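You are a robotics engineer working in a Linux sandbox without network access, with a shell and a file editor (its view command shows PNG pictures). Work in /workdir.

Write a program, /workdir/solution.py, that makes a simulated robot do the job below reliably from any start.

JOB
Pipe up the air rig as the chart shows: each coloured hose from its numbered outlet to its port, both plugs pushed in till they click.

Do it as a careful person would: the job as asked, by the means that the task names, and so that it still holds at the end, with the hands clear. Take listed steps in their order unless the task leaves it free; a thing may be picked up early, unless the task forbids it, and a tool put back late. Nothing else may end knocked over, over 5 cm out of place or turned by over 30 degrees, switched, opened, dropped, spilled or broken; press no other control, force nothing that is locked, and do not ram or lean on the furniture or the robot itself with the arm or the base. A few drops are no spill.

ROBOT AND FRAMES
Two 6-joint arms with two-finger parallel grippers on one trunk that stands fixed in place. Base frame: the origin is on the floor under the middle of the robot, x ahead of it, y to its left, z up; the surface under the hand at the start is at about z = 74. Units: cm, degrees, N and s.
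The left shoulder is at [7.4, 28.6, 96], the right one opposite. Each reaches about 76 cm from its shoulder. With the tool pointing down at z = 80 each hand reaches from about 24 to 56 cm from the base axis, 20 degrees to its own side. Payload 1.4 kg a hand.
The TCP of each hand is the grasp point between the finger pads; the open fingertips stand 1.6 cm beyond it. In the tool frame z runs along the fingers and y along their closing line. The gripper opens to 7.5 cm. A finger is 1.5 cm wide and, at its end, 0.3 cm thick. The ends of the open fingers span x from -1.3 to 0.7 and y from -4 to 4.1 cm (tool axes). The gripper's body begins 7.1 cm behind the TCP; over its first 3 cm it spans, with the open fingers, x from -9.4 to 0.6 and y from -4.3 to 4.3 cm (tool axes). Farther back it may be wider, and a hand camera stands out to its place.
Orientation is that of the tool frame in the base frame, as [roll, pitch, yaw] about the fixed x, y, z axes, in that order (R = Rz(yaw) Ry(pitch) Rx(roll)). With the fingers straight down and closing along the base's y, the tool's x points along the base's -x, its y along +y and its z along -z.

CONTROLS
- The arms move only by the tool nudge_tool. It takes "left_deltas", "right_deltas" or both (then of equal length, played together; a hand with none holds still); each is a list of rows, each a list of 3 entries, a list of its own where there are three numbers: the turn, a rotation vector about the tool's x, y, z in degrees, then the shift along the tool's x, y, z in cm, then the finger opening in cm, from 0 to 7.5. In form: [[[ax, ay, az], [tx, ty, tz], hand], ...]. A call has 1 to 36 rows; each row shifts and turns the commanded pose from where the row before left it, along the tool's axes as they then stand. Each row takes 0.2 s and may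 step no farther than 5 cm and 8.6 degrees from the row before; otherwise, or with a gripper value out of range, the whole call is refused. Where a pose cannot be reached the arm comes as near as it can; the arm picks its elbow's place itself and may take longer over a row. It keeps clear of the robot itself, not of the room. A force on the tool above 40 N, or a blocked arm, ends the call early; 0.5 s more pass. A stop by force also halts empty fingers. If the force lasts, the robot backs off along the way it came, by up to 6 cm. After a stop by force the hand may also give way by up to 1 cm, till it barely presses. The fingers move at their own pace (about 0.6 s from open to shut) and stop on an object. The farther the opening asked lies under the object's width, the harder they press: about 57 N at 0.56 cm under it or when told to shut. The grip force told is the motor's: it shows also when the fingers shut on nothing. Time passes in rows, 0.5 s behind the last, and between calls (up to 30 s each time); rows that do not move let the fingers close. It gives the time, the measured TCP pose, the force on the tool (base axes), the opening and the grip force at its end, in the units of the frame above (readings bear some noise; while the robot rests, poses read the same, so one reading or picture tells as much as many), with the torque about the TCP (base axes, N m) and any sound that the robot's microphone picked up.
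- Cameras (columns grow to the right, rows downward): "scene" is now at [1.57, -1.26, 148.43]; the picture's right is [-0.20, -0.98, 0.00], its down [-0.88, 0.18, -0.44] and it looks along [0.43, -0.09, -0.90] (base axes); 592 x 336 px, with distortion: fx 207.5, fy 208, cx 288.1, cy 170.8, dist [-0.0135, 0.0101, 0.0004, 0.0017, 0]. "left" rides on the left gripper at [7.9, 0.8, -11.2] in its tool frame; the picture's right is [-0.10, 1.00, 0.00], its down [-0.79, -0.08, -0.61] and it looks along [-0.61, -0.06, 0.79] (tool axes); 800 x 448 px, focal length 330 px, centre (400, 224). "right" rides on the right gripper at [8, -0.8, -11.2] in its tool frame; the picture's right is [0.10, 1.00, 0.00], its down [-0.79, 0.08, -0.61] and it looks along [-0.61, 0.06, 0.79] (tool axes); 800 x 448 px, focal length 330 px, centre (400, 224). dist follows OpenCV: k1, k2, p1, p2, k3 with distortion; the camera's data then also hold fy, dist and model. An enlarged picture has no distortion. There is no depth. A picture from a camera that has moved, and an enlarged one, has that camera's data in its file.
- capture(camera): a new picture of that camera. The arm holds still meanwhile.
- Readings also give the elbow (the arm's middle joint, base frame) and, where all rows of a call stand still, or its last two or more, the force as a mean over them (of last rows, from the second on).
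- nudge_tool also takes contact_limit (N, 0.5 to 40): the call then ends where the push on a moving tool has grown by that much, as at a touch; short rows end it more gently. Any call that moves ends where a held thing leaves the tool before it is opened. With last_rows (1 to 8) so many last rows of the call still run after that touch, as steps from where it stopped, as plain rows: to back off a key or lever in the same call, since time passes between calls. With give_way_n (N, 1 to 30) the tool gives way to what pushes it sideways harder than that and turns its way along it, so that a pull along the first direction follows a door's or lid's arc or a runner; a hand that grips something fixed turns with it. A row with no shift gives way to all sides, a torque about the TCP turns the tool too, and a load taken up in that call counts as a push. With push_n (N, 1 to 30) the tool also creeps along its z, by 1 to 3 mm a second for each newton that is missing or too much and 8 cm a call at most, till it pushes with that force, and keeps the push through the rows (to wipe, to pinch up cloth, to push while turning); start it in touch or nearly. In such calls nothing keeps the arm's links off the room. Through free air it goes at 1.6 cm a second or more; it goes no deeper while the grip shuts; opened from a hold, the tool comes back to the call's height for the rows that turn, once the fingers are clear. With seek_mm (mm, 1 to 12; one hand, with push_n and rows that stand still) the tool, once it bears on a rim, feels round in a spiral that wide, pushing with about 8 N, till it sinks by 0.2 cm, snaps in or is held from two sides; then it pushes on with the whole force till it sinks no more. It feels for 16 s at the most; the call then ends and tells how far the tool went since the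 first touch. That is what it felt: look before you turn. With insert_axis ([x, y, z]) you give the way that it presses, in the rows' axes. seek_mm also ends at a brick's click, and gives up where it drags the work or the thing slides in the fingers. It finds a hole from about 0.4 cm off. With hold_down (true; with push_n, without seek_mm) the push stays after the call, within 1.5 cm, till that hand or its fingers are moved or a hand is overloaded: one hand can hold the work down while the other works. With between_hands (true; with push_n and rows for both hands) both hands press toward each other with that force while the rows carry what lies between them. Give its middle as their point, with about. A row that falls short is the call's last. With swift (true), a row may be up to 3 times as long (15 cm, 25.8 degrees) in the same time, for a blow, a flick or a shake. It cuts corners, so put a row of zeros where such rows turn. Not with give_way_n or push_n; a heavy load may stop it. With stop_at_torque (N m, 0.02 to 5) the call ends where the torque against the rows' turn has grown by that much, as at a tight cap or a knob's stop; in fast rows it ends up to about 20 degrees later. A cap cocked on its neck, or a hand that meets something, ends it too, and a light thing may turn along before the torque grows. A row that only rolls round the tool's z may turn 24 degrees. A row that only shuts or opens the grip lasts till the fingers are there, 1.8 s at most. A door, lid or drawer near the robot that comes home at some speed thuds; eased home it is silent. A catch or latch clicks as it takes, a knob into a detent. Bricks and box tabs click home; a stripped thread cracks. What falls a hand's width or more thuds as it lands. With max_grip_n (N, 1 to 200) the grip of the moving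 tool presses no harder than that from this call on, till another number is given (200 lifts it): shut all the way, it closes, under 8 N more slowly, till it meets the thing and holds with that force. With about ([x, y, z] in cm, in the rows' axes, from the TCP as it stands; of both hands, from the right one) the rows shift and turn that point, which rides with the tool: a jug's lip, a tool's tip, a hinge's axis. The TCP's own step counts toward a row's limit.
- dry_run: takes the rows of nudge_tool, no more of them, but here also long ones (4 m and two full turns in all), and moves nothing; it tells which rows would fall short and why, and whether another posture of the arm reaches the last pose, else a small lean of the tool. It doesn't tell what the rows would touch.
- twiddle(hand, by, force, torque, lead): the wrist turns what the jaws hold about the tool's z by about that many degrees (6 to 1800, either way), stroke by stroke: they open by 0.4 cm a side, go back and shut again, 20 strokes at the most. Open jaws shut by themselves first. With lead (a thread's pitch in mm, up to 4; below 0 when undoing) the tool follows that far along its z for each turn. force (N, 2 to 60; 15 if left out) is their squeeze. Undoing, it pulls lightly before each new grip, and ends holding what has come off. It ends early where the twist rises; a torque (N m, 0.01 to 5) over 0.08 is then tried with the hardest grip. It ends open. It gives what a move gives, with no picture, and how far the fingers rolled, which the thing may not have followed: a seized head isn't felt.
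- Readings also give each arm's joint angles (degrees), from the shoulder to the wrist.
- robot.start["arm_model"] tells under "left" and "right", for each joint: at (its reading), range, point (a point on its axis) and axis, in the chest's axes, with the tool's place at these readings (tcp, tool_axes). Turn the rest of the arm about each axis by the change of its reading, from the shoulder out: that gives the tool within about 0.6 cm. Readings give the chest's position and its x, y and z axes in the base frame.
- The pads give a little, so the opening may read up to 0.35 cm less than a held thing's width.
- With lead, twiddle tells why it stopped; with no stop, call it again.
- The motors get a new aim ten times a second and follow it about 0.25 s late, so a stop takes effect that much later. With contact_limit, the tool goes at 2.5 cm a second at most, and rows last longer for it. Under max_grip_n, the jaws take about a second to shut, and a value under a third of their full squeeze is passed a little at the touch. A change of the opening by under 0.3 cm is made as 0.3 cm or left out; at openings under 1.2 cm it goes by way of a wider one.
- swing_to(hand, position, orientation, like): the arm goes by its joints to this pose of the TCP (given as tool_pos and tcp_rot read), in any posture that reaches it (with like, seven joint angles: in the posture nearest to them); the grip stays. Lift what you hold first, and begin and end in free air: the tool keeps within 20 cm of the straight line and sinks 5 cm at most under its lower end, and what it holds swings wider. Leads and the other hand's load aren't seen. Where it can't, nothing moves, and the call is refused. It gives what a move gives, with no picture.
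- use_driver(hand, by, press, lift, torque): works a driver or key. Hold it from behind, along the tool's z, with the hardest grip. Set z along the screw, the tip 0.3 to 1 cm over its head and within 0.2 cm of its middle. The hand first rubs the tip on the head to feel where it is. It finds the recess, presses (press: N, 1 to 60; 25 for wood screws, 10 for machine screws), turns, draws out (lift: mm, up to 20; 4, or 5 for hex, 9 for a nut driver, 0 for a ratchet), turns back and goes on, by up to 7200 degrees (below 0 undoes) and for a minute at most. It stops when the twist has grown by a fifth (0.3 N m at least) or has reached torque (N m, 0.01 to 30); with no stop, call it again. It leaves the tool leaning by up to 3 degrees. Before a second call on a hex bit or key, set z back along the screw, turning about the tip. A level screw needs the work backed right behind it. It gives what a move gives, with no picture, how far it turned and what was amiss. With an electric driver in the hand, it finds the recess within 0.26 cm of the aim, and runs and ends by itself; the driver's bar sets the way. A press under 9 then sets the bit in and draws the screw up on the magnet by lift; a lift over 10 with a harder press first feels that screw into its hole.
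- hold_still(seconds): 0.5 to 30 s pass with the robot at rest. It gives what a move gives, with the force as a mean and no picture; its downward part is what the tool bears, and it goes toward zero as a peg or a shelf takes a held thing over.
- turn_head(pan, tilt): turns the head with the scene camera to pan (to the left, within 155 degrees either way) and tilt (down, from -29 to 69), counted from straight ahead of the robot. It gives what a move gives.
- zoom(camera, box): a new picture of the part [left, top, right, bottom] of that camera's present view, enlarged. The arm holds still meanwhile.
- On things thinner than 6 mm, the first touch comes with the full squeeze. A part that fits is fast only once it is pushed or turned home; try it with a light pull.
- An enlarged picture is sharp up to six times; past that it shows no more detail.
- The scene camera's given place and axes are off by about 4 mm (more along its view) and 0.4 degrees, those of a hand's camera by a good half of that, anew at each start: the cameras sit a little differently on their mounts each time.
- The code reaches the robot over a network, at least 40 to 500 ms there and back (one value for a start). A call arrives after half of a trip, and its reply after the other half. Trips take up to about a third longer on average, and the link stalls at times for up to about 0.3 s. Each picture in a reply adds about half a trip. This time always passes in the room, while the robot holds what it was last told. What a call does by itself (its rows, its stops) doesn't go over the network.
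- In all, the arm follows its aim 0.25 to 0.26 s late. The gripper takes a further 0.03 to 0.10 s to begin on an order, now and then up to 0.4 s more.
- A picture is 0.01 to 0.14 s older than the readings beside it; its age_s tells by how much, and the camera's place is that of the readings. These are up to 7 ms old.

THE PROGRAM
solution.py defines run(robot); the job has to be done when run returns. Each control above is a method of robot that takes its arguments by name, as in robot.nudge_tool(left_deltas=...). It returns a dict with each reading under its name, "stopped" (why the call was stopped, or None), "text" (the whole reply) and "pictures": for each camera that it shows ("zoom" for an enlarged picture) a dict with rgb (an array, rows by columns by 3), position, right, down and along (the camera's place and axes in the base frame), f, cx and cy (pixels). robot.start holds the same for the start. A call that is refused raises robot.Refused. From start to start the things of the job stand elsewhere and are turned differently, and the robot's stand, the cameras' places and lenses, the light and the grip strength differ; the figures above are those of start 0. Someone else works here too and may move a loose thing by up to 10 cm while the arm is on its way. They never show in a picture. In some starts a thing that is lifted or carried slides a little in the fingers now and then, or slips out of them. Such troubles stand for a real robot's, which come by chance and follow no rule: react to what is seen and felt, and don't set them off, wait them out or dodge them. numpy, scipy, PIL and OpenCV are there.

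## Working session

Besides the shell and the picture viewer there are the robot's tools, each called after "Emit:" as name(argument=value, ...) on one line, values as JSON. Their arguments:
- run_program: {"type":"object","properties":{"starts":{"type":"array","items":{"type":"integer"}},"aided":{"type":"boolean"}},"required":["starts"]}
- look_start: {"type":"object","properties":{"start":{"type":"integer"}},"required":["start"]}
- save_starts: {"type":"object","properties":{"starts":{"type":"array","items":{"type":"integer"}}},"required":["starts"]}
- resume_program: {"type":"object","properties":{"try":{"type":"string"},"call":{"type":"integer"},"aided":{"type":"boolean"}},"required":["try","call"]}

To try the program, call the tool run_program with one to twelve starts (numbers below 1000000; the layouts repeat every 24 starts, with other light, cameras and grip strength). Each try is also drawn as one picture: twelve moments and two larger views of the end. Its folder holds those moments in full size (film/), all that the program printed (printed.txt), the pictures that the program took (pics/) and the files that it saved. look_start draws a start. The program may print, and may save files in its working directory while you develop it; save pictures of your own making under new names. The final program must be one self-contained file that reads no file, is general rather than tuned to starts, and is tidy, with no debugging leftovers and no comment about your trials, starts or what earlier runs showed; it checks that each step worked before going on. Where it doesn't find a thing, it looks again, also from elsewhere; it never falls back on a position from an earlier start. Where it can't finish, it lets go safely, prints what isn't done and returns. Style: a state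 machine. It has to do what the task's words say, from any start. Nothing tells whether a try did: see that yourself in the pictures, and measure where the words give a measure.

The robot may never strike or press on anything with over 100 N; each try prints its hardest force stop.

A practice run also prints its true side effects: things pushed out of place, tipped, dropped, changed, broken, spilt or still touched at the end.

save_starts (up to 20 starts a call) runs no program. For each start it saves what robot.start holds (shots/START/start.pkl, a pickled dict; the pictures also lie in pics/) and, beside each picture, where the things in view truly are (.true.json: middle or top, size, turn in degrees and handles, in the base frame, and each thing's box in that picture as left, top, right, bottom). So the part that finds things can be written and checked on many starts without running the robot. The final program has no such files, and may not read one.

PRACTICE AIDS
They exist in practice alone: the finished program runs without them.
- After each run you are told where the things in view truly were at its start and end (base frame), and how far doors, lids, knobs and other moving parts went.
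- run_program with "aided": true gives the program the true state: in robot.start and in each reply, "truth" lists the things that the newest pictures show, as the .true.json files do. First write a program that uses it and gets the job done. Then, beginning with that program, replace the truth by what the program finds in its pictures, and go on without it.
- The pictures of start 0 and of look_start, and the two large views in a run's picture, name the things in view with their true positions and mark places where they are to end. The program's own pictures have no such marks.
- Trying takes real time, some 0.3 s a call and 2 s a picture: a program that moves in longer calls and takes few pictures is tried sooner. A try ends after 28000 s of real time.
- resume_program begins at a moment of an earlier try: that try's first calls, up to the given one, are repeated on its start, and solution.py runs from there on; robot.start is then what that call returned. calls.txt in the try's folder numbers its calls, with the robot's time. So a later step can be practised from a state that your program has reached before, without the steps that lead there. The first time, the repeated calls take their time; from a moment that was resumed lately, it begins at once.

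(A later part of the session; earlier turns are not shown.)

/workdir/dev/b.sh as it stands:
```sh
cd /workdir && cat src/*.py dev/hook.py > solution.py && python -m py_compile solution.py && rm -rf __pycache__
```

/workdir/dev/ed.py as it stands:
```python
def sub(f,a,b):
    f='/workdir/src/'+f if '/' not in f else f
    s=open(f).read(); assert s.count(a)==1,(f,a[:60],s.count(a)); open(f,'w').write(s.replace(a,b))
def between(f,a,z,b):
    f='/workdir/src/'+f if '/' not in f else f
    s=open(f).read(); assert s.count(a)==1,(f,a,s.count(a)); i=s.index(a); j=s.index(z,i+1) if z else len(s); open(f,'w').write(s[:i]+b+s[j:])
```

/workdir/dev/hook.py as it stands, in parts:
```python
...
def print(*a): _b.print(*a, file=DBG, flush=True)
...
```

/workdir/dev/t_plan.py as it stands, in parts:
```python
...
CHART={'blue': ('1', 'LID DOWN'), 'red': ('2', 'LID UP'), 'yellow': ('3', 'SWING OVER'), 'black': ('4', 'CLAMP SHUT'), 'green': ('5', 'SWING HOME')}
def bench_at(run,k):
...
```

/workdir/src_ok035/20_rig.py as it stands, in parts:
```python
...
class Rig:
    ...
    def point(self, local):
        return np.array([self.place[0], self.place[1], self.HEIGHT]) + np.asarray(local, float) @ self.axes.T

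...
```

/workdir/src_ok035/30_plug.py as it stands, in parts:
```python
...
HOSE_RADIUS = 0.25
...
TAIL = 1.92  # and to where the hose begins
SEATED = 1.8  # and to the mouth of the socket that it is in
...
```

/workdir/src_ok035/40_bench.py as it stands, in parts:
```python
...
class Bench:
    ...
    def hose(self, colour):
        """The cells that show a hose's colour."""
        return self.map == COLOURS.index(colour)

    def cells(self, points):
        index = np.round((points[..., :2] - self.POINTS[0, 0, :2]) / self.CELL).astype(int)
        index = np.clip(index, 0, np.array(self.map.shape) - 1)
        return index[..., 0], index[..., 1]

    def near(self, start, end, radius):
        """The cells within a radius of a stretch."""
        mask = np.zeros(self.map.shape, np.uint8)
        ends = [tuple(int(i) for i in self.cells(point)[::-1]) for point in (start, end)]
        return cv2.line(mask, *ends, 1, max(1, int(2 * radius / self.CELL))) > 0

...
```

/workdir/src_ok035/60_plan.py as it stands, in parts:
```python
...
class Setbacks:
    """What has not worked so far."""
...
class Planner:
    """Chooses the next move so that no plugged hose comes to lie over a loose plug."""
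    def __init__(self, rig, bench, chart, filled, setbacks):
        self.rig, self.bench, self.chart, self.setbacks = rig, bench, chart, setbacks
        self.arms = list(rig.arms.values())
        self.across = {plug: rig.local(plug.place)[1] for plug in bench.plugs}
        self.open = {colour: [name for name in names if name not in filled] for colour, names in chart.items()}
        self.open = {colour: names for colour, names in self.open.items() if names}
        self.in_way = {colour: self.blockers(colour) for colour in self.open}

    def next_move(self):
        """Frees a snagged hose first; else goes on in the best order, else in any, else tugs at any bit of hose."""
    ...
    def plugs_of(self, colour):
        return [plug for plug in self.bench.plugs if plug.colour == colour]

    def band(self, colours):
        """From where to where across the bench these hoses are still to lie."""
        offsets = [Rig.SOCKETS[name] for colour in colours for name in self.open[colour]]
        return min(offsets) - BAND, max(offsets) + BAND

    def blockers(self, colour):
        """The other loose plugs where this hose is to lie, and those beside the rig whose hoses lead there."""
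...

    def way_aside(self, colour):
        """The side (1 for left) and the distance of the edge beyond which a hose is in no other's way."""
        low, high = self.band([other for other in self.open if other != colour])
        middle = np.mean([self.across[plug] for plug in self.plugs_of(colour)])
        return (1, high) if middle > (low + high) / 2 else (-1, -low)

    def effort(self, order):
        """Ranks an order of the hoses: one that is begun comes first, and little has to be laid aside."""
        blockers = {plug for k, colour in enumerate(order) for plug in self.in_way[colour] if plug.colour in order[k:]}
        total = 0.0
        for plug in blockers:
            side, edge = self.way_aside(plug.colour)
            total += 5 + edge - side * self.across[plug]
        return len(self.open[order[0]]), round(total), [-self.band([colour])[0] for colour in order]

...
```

View /workdir/v/a.png

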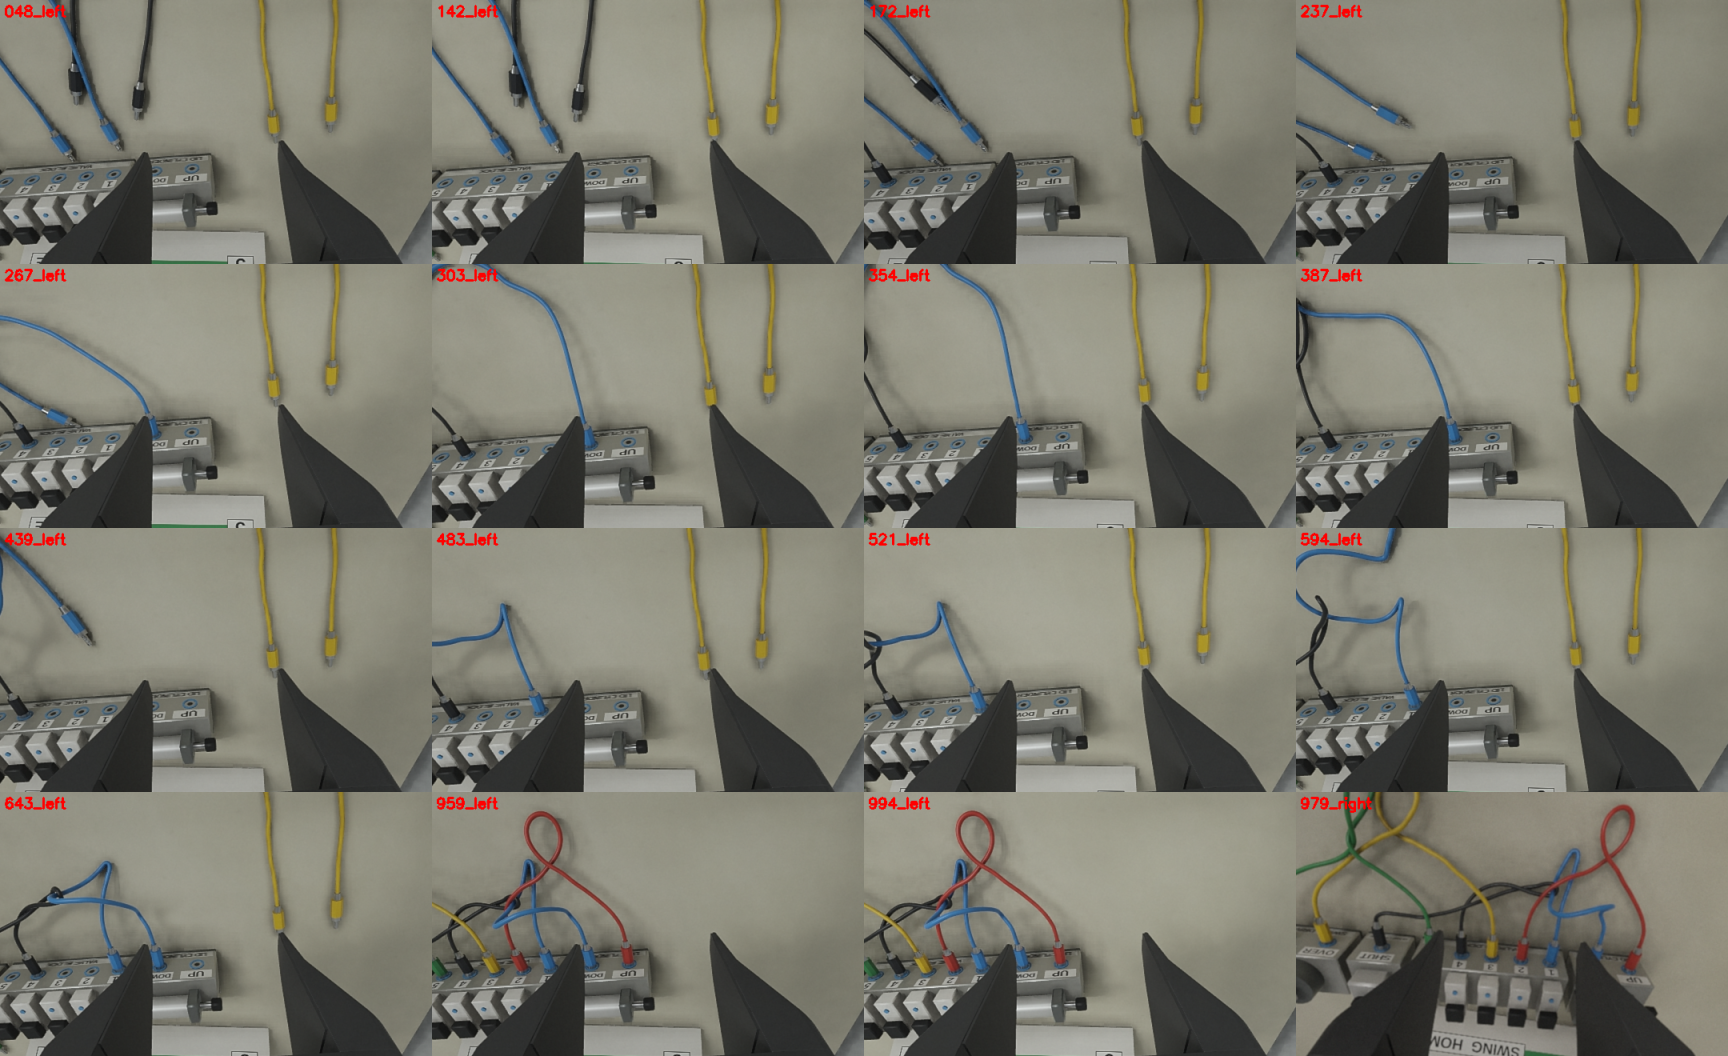

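View /workdir/v/b.png

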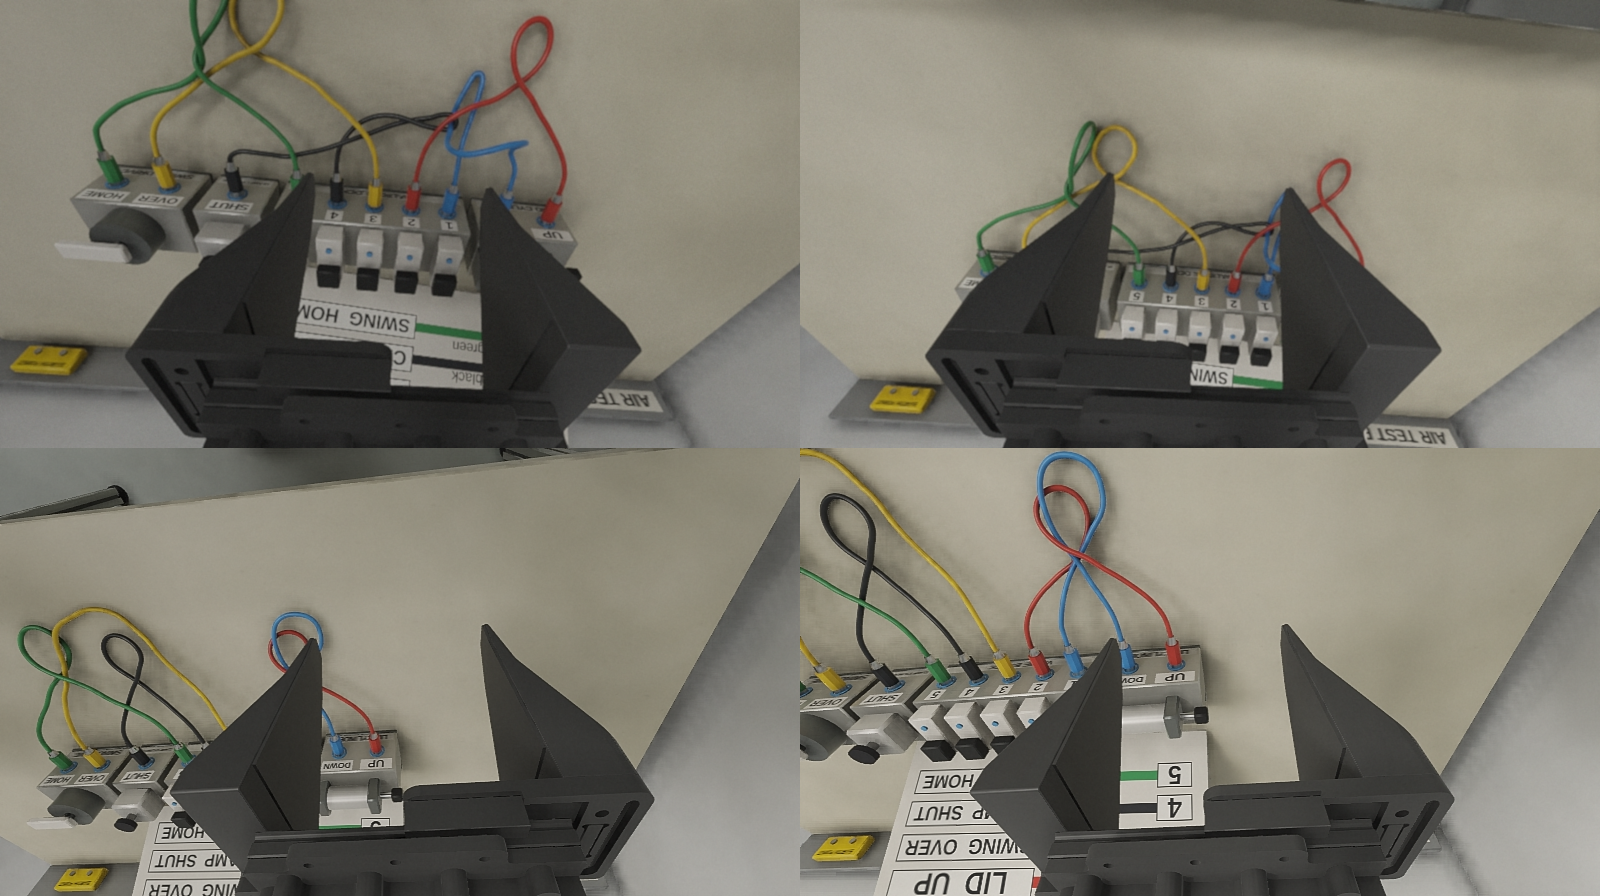

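```bash
cd /workdir; cat dev/t_plan.py; python - <<'E'
import glob,cv2,numpy as np,re
d={}
for f in sorted(glob.glob('runs/03[45]_start*/map00.png')):
    s=int(re.findall(r'start(\d+)',f)[0]); d[s%24]=(s,f)
print({k:v[0] for k,v in sorted(d.items())})
ims=[]
for k,(s,f) in sorted(d.items()):
    im=cv2.imread(f)[170:560,190:930]; im=cv2.resize(im,None,fx=.6,fy=.6,interpolation=cv2.INTER_AREA); cv2.putText(im,f'{k}:{s}',(5,20),0,.7,(0,0,255),2); ims.append(im)
while len(ims)%4: ims.append(0*ims[0])
cv2.imwrite('v/a.png',np.vstack([np.hstack(ims[i:i+4]) for i in range(0,len(ims),4)]))
E
```

```text
from load import *
import time,os
hook=open('/workdir/dev/hook.py').read(); exec(hook[hook.index('PAL='):hook.index('MAPS = []')])
CHART={'blue': ('1', 'LID DOWN'), 'red': ('2', 'LID UP'), 'yellow': ('3', 'SWING OVER'), 'black': ('4', 'CLAMP SHUT'), 'green': ('5', 'SWING HOME')}
def bench_at(run,k):
    arms,views=load(run,lambda i,l:l['tag']=='survey' and l['k']==k,True); views=views[-8:]
    arms['left'].other,arms['right'].other=arms['right'],arms['left']
    rig=Rig(arms); l=views[-1].log; rig.place=l['rig']
    for v in views:
        for s,a in arms.items(): a.q=v.log['qs'][s]
        label_view(v,rig)
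    filled={n:c for c,ns in CHART.items() for n in ns if plug_shown(views,rig,n,c)}; loose=Counter(c for c,ns in CHART.items() for n in ns if n not in filled)
    b=Bench(rig,views,loose,filled); b.guess_hidden(loose,filled); return rig,b,filled,views
if __name__=='__main__':
    ims=[]
    for a in sys.argv[1:]:
        run,ks=a.split(':')
        for k in map(int,ks.split(',')):
            rig,b,filled,views=bench_at(run,k); t=time.process_time()
            S=Setbacks(); S.snagged=set(os.environ.get('SNAG','').split()); S.drags=Counter({c:int(os.environ.get('DRAGS',0)) for c in COLOURS}); m=Planner(rig,b,CHART,filled,S).next_move(); G=m and m.grasp
            print(run,k,'%.1fs'%(time.process_time()-t),m and '%s %s %s h%.0f t%.0f %s -> %s' % (m.arm.side, m.plug.colour + (' r%.1f p%.0f' % (m.plug.rise, m.plug.pitch)) * int(m.plug.rise > 0.15), G.place[:2], G.heading, G.tilt, 'HOSE' * G.by_hose, m.socket or (m.spot[0][:2], round(m.spot[1]))),[n for c,ns in CHART.items() for n in ns if plug_shown(views,rig,n,c)!=(n in filled)])
            ims.append(draw_bench(b,m)[::-1,::-1][110:570,60:1000])
    cols=2 if len(ims)<=4 else 3 if len(ims)<=9 else 4; w=1600//cols
    sheet(ims,'/workdir/v/a.png',cols,(w,w*460//940),list(range(len(ims))))
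{0: 48, 1: 49, 2: 74, 3: 51, 4: 76, 5: 53, 6: 78, 7: 55, 8: 80, 9: 81, 10: 82, 11: 59, 12: 84, 13: 61, 14: 62, 15: 87, 16: 88, 17: 89, 18: 66, 19: 91, 20: 68, 21: 93, 22: 70, 23: 71}
```

View /workdir/v/a.png

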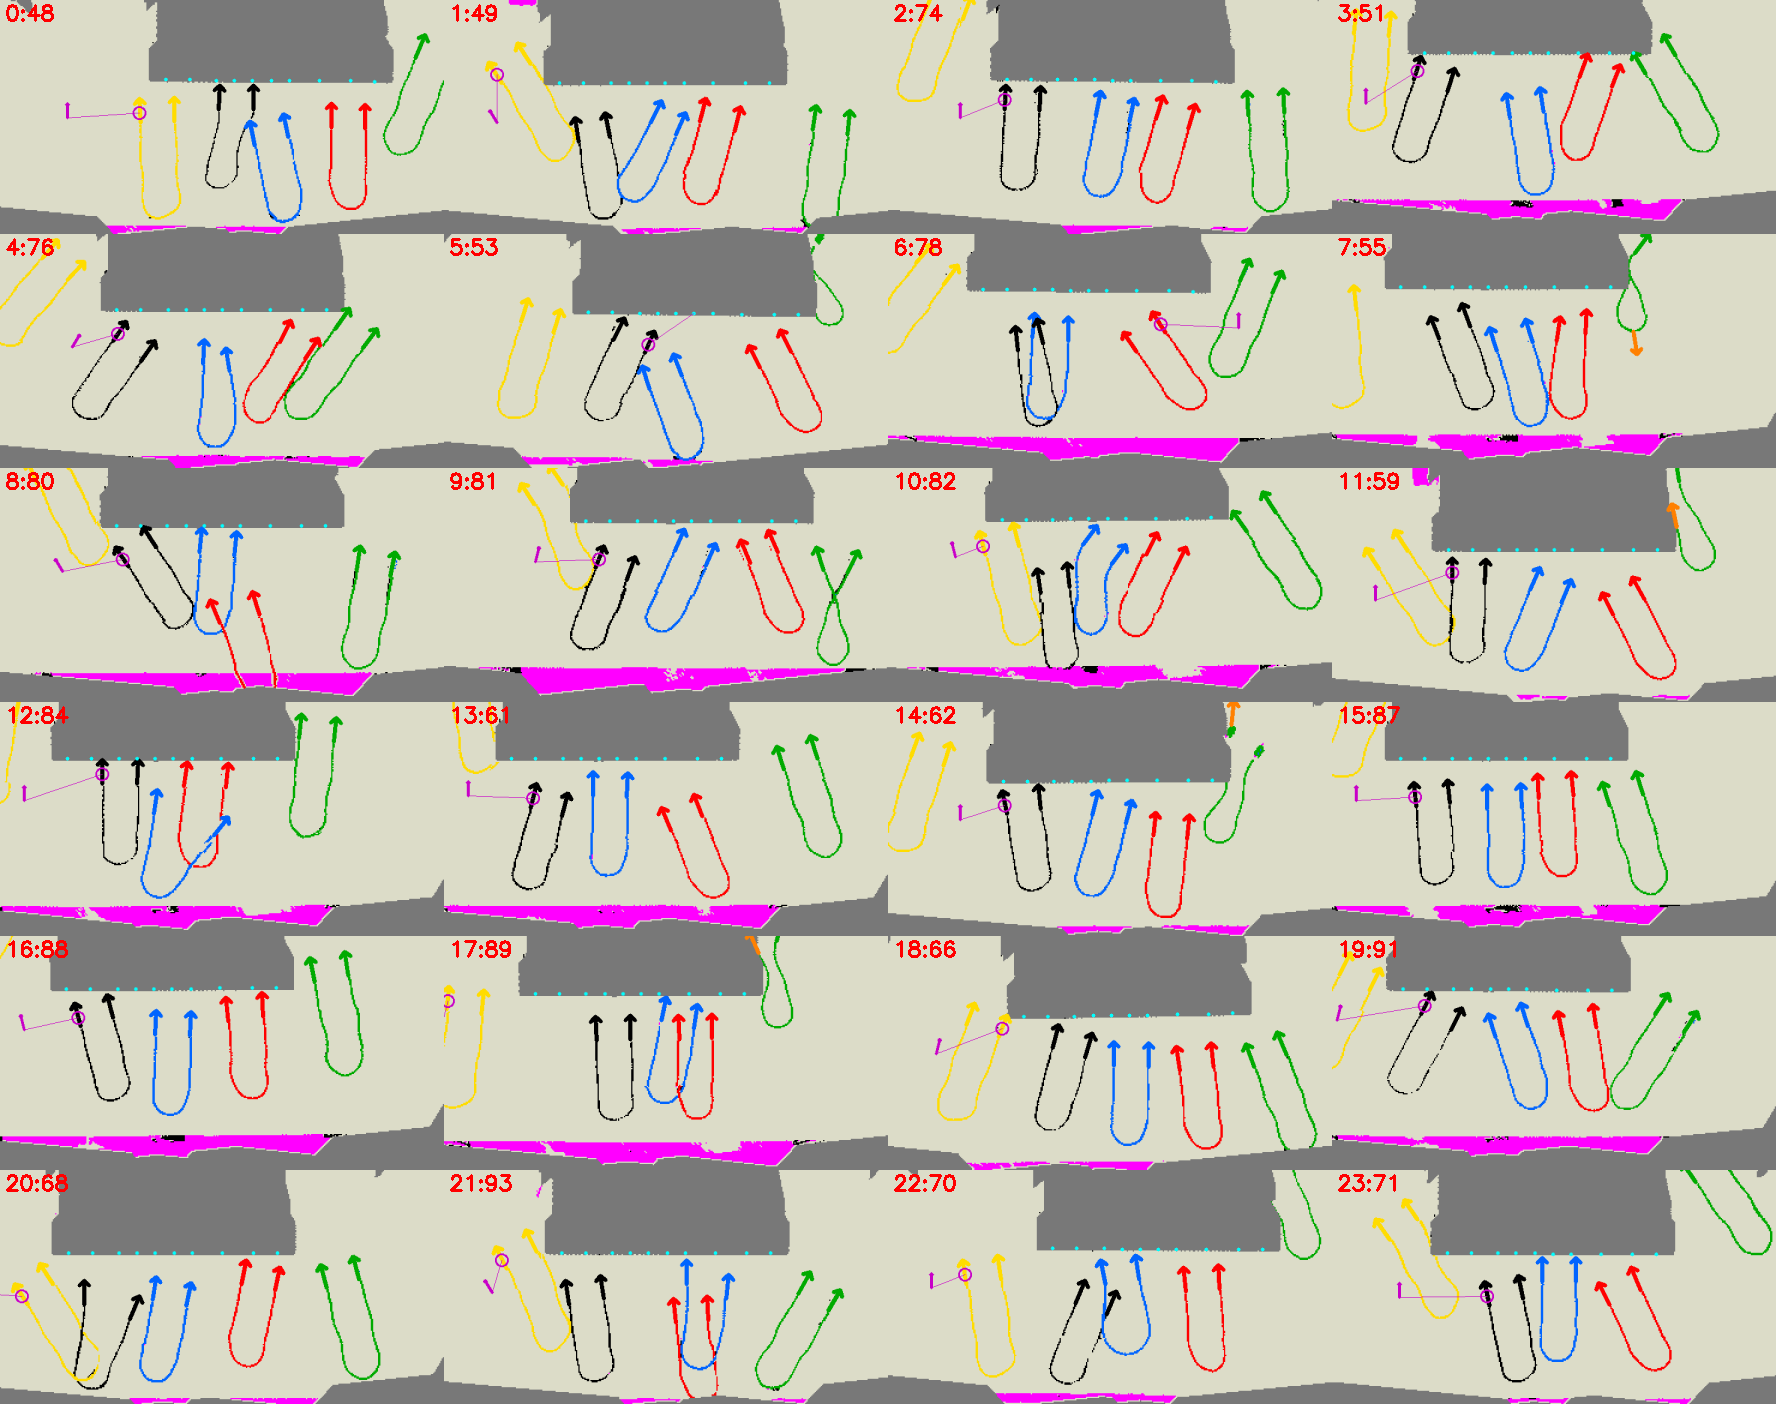

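```bash
cd /workdir/dev; cat load.py | head -30; cat > /tmp/e1.py <<'E'
from ed import *
sub('40_bench.py', '''    def cells(self, points):
''', '''    def covers(self, upper, lower):
        """Whether one hose lies on another: then it cuts the course of that one into pieces."""
        own, apart = self.hose(lower), ~self.hose(upper)
        for plug in self.plugs:
            if plug.colour == lower:
                own |= self.near(plug.place, plug.point(-TAIL), HOSE_RADIUS) & apart
        course = cv2.dilate(np.uint8(own), np.ones((9, 9)))
        whole, cut = (cv2.connectedComponents(mask, connectivity=4)[1][own] for mask in (course, course * apart))
        return len(set(cut)) > len(set(whole))

    def cells(self, points):
''')
sub('60_plan.py', '''        self.in_way = {colour: self.blockers(colour) for colour in self.open}
''', '''        self.in_way = {colour: self.blockers(colour) for colour in self.open}
        self.hooks = {pair for pair in itertools.permutations(self.open, 2) if self.would_hook(*pair)}
''')
sub('60_plan.py', '''    def way_aside(self, colour):
''', '''    def would_hook(self, colour, other):
        """Whether the way to a hose's sockets leads over another that lies on it, so that the two would link."""
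        if not (self.plugs_of(colour) and self.plugs_of(other)):
            return False
        toward = np.mean(self.band([colour])) - self.middle(colour)
        return toward * (self.middle(other) - self.middle(colour)) > 0 and self.bench.covers(other, colour)

    def middle(self, colour):
        """How far to the left the loose plugs of a hose lie."""
        return np.mean([self.across[plug] for plug in self.plugs_of(colour)])

    def way_aside(self, colour):
''')
sub('60_plan.py', '''        middle = np.mean([self.across[plug] for plug in self.plugs_of(colour)])
        return (1, high) if middle > (low + high) / 2 else (-1, -low)
''', '''        return (1, high) if self.middle(colour) > (low + high) / 2 else (-1, -low)
''')
sub('60_plan.py', '''        """Ranks an order of the hoses: one that is begun comes first, and little has to be laid aside."""
''', '''        """Ranks an order of the hoses: one that is begun comes first, none link, and little has to be laid aside."""
''')
sub('60_plan.py', '''        total = 0.0
''', '''        total = 40.0 * len(self.hooks.intersection(itertools.combinations(order, 2)))
''')
E
PYTHONPATH=. python /tmp/e1.py
cat > t_hook.py <<'E'
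from t_plan import *
import glob,re
for run in sys.argv[1:]:
    run,_,ks=run.partition(':')
    ks=list(map(int,ks.split(','))) if ks else range(len(glob.glob('/workdir/runs/%s/map*.png'%run)))
    out=[]
    for k in ks:
        rig,b,filled,views=bench_at(run,k); P=Planner(rig,b,CHART,filled,Setbacks())
        if not P.open: continue
        cov=['%s/%s'%p for p in itertools.permutations(P.open,2) if b.covers(*p)]
        orders=list(itertools.permutations(P.open)); new=min(orders,key=P.effort); e1=P.effort(new)[1]; hooks=P.hooks; P.hooks=set(); old=min(orders,key=P.effort)
        best={c:min(P.effort(o)[1] for o in orders if o[0]==c) for c in P.open}
        if cov: out.append('  k%d %s hooks %s %s'%(k,' '.join(cov),hooks or '', '' if new==old else 'CHANGED %s -> %s %s'%(old,new,best)))
    print(run); print('\n'.join(out)) if out else None
E
export OMP_NUM_THREADS=1; L=$(ls ../runs | grep -E '^03[45]_' | sed 's/$/:0/'); time (echo $L | tr ' ' '\n' | xargs -P2 -n12 python t_hook.py); python t_hook.py 031_start46:0,1,2,3
```

```text
import glob, json, pickle, sys, numpy as np, cv2
np.set_printoptions(precision=2, suppress=True, linewidth=200)
exec(''.join(open(f).read() for f in sorted(glob.glob('/workdir/src/*.py'))))
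from sheet import sheet
class Fake:
    def __init__(s, start): s.start = start
def load(run, only=None, calibrated=False):
    d = pickle.load(open(f'/workdir/runs/{run}/log.pkl', 'rb'))
    arms = {s: Arm(Fake(d['start']), s) for s in SIDES}; views = []
    files = sorted((f[:-4] for f in glob.glob(f'/workdir/runs/{run}/pics/*.png') if '/000_' not in f), key=lambda f: int(f.split('/')[-1].split('_')[0]))
    if len(files) != len(d['log']): print('!! pictures', len(files), 'log', len(d['log']))
    for i, (l, f) in enumerate(zip(d['log'], files)):
        if only is not None and not only(i, l): continue
        pic = json.load(open(f + '.json'))
        pic['rgb'] = cv2.imread(f + '.png')[:, :, ::-1]
        a = arms[l['side']]; a.read(l['reply'])
        if calibrated: a.offset, a.mount, a.base, a.gains, a.q = l['offset'], l['mount'], l['base'], l['gains'], l['q']
        v = View(a, pic); v.log = l; v.i = i; views.append(v)
    return arms, views
def show(ims, cols=4, labels=None, flip=True, w=1600):
    sheet([im[::-1, ::-1] if flip else im for im in ims], '/workdir/v/a.png', cols, (w // cols, w // cols * ims[0].shape[0] // ims[0].shape[1]), labels)
def true_plugs(views):
    T = {}
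    for v in views:
        for t in v.log['truth'] or []:
            if 'plug' in t['name']: T[t['name'], tuple(t['centre'])] = t
    return list(T.values())
def draw_plug(im, v, p, k=1):
    pts, ways, kind = p.outline(v)
    for u, c in zip(v.project(p.place + pts @ p.axes.T), kind):
034_start48
034_start49
034_start51
034_start53
034_start55
034_start59
  k0 black/yellow hooks {('yellow', 'black')} 
034_start61
034_start62
  k0 green/blue hooks  
034_start66
034_start68
  k0 yellow/black black/yellow hooks {('yellow', 'black')} 
034_start70
  k0 blue/black hooks {('black', 'blue')} 
034_start71
035_start74
035_start76
035_start78
035_start80
035_start81
  k0 green/black hooks {('black', 'green')} CHANGED ('blue', 'red', 'black', 'yellow', 'green') -> ('blue', 'red', 'yellow', 'green', 'black') {'blue': 27, 'red': 27, 'yellow': 90, 'black': 43, 'green': 56}
035_start82
035_start84
  k0 blue/red hooks {('red', 'blue')} 
035_start87
035_start88
035_start89
  k0 red/blue red/black hooks {('black', 'red')} 
035_start91
035_start93
031_start46
  k0 blue/black hooks {('black', 'blue')} 
  k1 blue/black hooks {('black', 'blue')} CHANGED ('black', 'blue', 'red', 'yellow', 'green') -> ('blue', 'red', 'black', 'yellow', 'green') {'blue': 33, 'red': 52, 'yellow': 67, 'black': 24, 'green': 41}
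  k2 blue/black hooks {('black', 'blue')} CHANGED ('black', 'blue', 'red', 'yellow', 'green') -> ('blue', 'red', 'black', 'yellow', 'green') {'blue': 34, 'red': 52, 'yellow': 44, 'black': 19, 'green': 19}
  k3 blue/black hooks {('black', 'blue')} CHANGED ('black', 'blue', 'red', 'yellow', 'green') -> ('blue', 'red', 'black', 'yellow', 'green') {'blue': 34, 'red': 52, 'yellow': 26, 'black': 0, 'green': 0}
real	0m27.575s
user	0m52.174s
sys	0m1.502s
```

```bash
cd /workdir/dev; cat > /tmp/e2.py <<'E'
from ed import *
sub('40_bench.py', '''self.near(plug.place, plug.point(-TAIL), HOSE_RADIUS) & apart''', '''self.near(plug.point(SEATED), plug.point(-TAIL), HOSE_RADIUS) & apart''')
sub('40_bench.py', '''        return len(set(cut)) > len(set(whole))
''', '''        return (np.bincount(cut) >= 15).sum() > (np.bincount(whole) >= 15).sum()
''')
E
PYTHONPATH=. python /tmp/e2.py; export OMP_NUM_THREADS=1; L=$(ls ../runs | grep -E '^03[45]_' ); time (echo $L 031_start46:0,1,2,3 | tr ' ' '\n' | xargs -P2 -n13 python t_hook.py | grep -B1 '^  k' | grep -v '^--')
```

```text
035_start78
  k1 red/green hooks {('green', 'red')} 
035_start80
  k6 black/yellow hooks {('yellow', 'black')} 
  k7 black/yellow hooks {('yellow', 'black')} 
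  k8 black/yellow hooks {('yellow', 'black')} 
  k9 black/yellow hooks {('yellow', 'black')} 
  k10 black/yellow hooks {('yellow', 'black')} 
  k12 black/red hooks {('red', 'black')} 
035_start84
  k0 blue/red hooks {('red', 'blue')} 
  k1 blue/red hooks {('red', 'blue')} 
  k2 blue/red hooks {('red', 'blue')} 
  k3 blue/red hooks  
035_start89
  k0 red/blue hooks  
  k1 red/blue hooks  
  k2 red/blue hooks  
  k3 red/blue hooks  
  k4 red/blue hooks  
  k5 red/blue hooks  
035_start91
  k1 black/yellow hooks {('yellow', 'black')} 
  k2 black/yellow hooks {('yellow', 'black')} 
  k3 black/yellow hooks {('yellow', 'black')} 
  k4 black/yellow hooks {('yellow', 'black')} 
  k5 black/yellow hooks {('yellow', 'black')} 
  k6 black/yellow hooks {('yellow', 'black')} 
035_start93
  k1 blue/red hooks  
  k2 blue/red black/yellow hooks {('yellow', 'black')} 
  k3 black/yellow hooks {('yellow', 'black')} 
  k4 blue/red black/yellow hooks {('yellow', 'black')} 
  k5 black/yellow hooks {('yellow', 'black')} 
  k6 black/yellow hooks {('yellow', 'black')} 
  k7 black/yellow hooks {('yellow', 'black')} 
  k8 black/yellow hooks {('yellow', 'black')} 
  k9 black/yellow hooks {('yellow', 'black')} 
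  k10 black/yellow hooks {('yellow', 'black')} 
031_start46
  k0 blue/black hooks {('black', 'blue')} 
  k1 blue/black hooks {('black', 'blue')} CHANGED ('black', 'blue', 'red', 'yellow', 'green') -> ('blue', 'red', 'black', 'yellow', 'green') {'blue': 33, 'red': 52, 'yellow': 67, 'black': 24, 'green': 41}
  k2 blue/black hooks {('black', 'blue')} CHANGED ('black', 'blue', 'red', 'yellow', 'green') -> ('blue', 'red', 'black', 'yellow', 'green') {'blue': 34, 'red': 52, 'yellow': 44, 'black': 19, 'green': 19}
  k3 blue/black hooks {('black', 'blue')} CHANGED ('black', 'blue', 'red', 'yellow', 'green') -> ('blue', 'red', 'black', 'yellow', 'green') {'blue': 34, 'red': 52, 'yellow': 26, 'black': 0, 'green': 0}
034_start51
  k1 black/yellow hooks {('yellow', 'black')} 
  k2 black/yellow hooks {('yellow', 'black')} 
  k3 black/yellow hooks {('yellow', 'black')} 
  k4 black/yellow hooks {('yellow', 'black')} 
  k5 black/yellow hooks {('yellow', 'black')} 
  k6 black/yellow hooks {('yellow', 'black')} 
  k7 black/yellow hooks {('yellow', 'black')} 
034_start59
  k0 black/yellow hooks {('yellow', 'black')} 
  k2 yellow/black hooks  
  k3 yellow/black black/yellow hooks {('yellow', 'black')} 
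  k4 yellow/black black/yellow hooks {('yellow', 'black')} 
  k5 yellow/black black/yellow hooks {('yellow', 'black')} 
  k6 yellow/black black/yellow hooks {('yellow', 'black')} 
  k7 yellow/black black/yellow hooks {('yellow', 'black')} 
  k8 yellow/black hooks  
034_start68
  k0 yellow/black black/yellow hooks {('yellow', 'black')} 
  k2 yellow/black black/yellow hooks {('yellow', 'black')} 
  k3 yellow/black black/yellow hooks {('yellow', 'black')} 
  k4 yellow/black black/yellow hooks {('yellow', 'black')} 
  k5 yellow/black black/yellow hooks {('yellow', 'black')} 
  k6 yellow/black black/yellow hooks {('yellow', 'black')} 
  k7 yellow/black black/yellow hooks {('yellow', 'black')} 
034_start70
  k0 blue/black hooks {('black', 'blue')} 
  k1 blue/black hooks {('black', 'blue')} 
  k2 blue/black hooks {('black', 'blue')} 
  k3 blue/black hooks {('black', 'blue')} 
  k4 blue/black hooks {('black', 'blue')} 
  k5 blue/black hooks {('black', 'blue')} 
real	5m29.826s
user	9m58.187s
sys	0m20.238s
```

```bash
cd /workdir; cp solution.py final_036.py.txt; sh dev/b.sh
```

```text
(no output)
```

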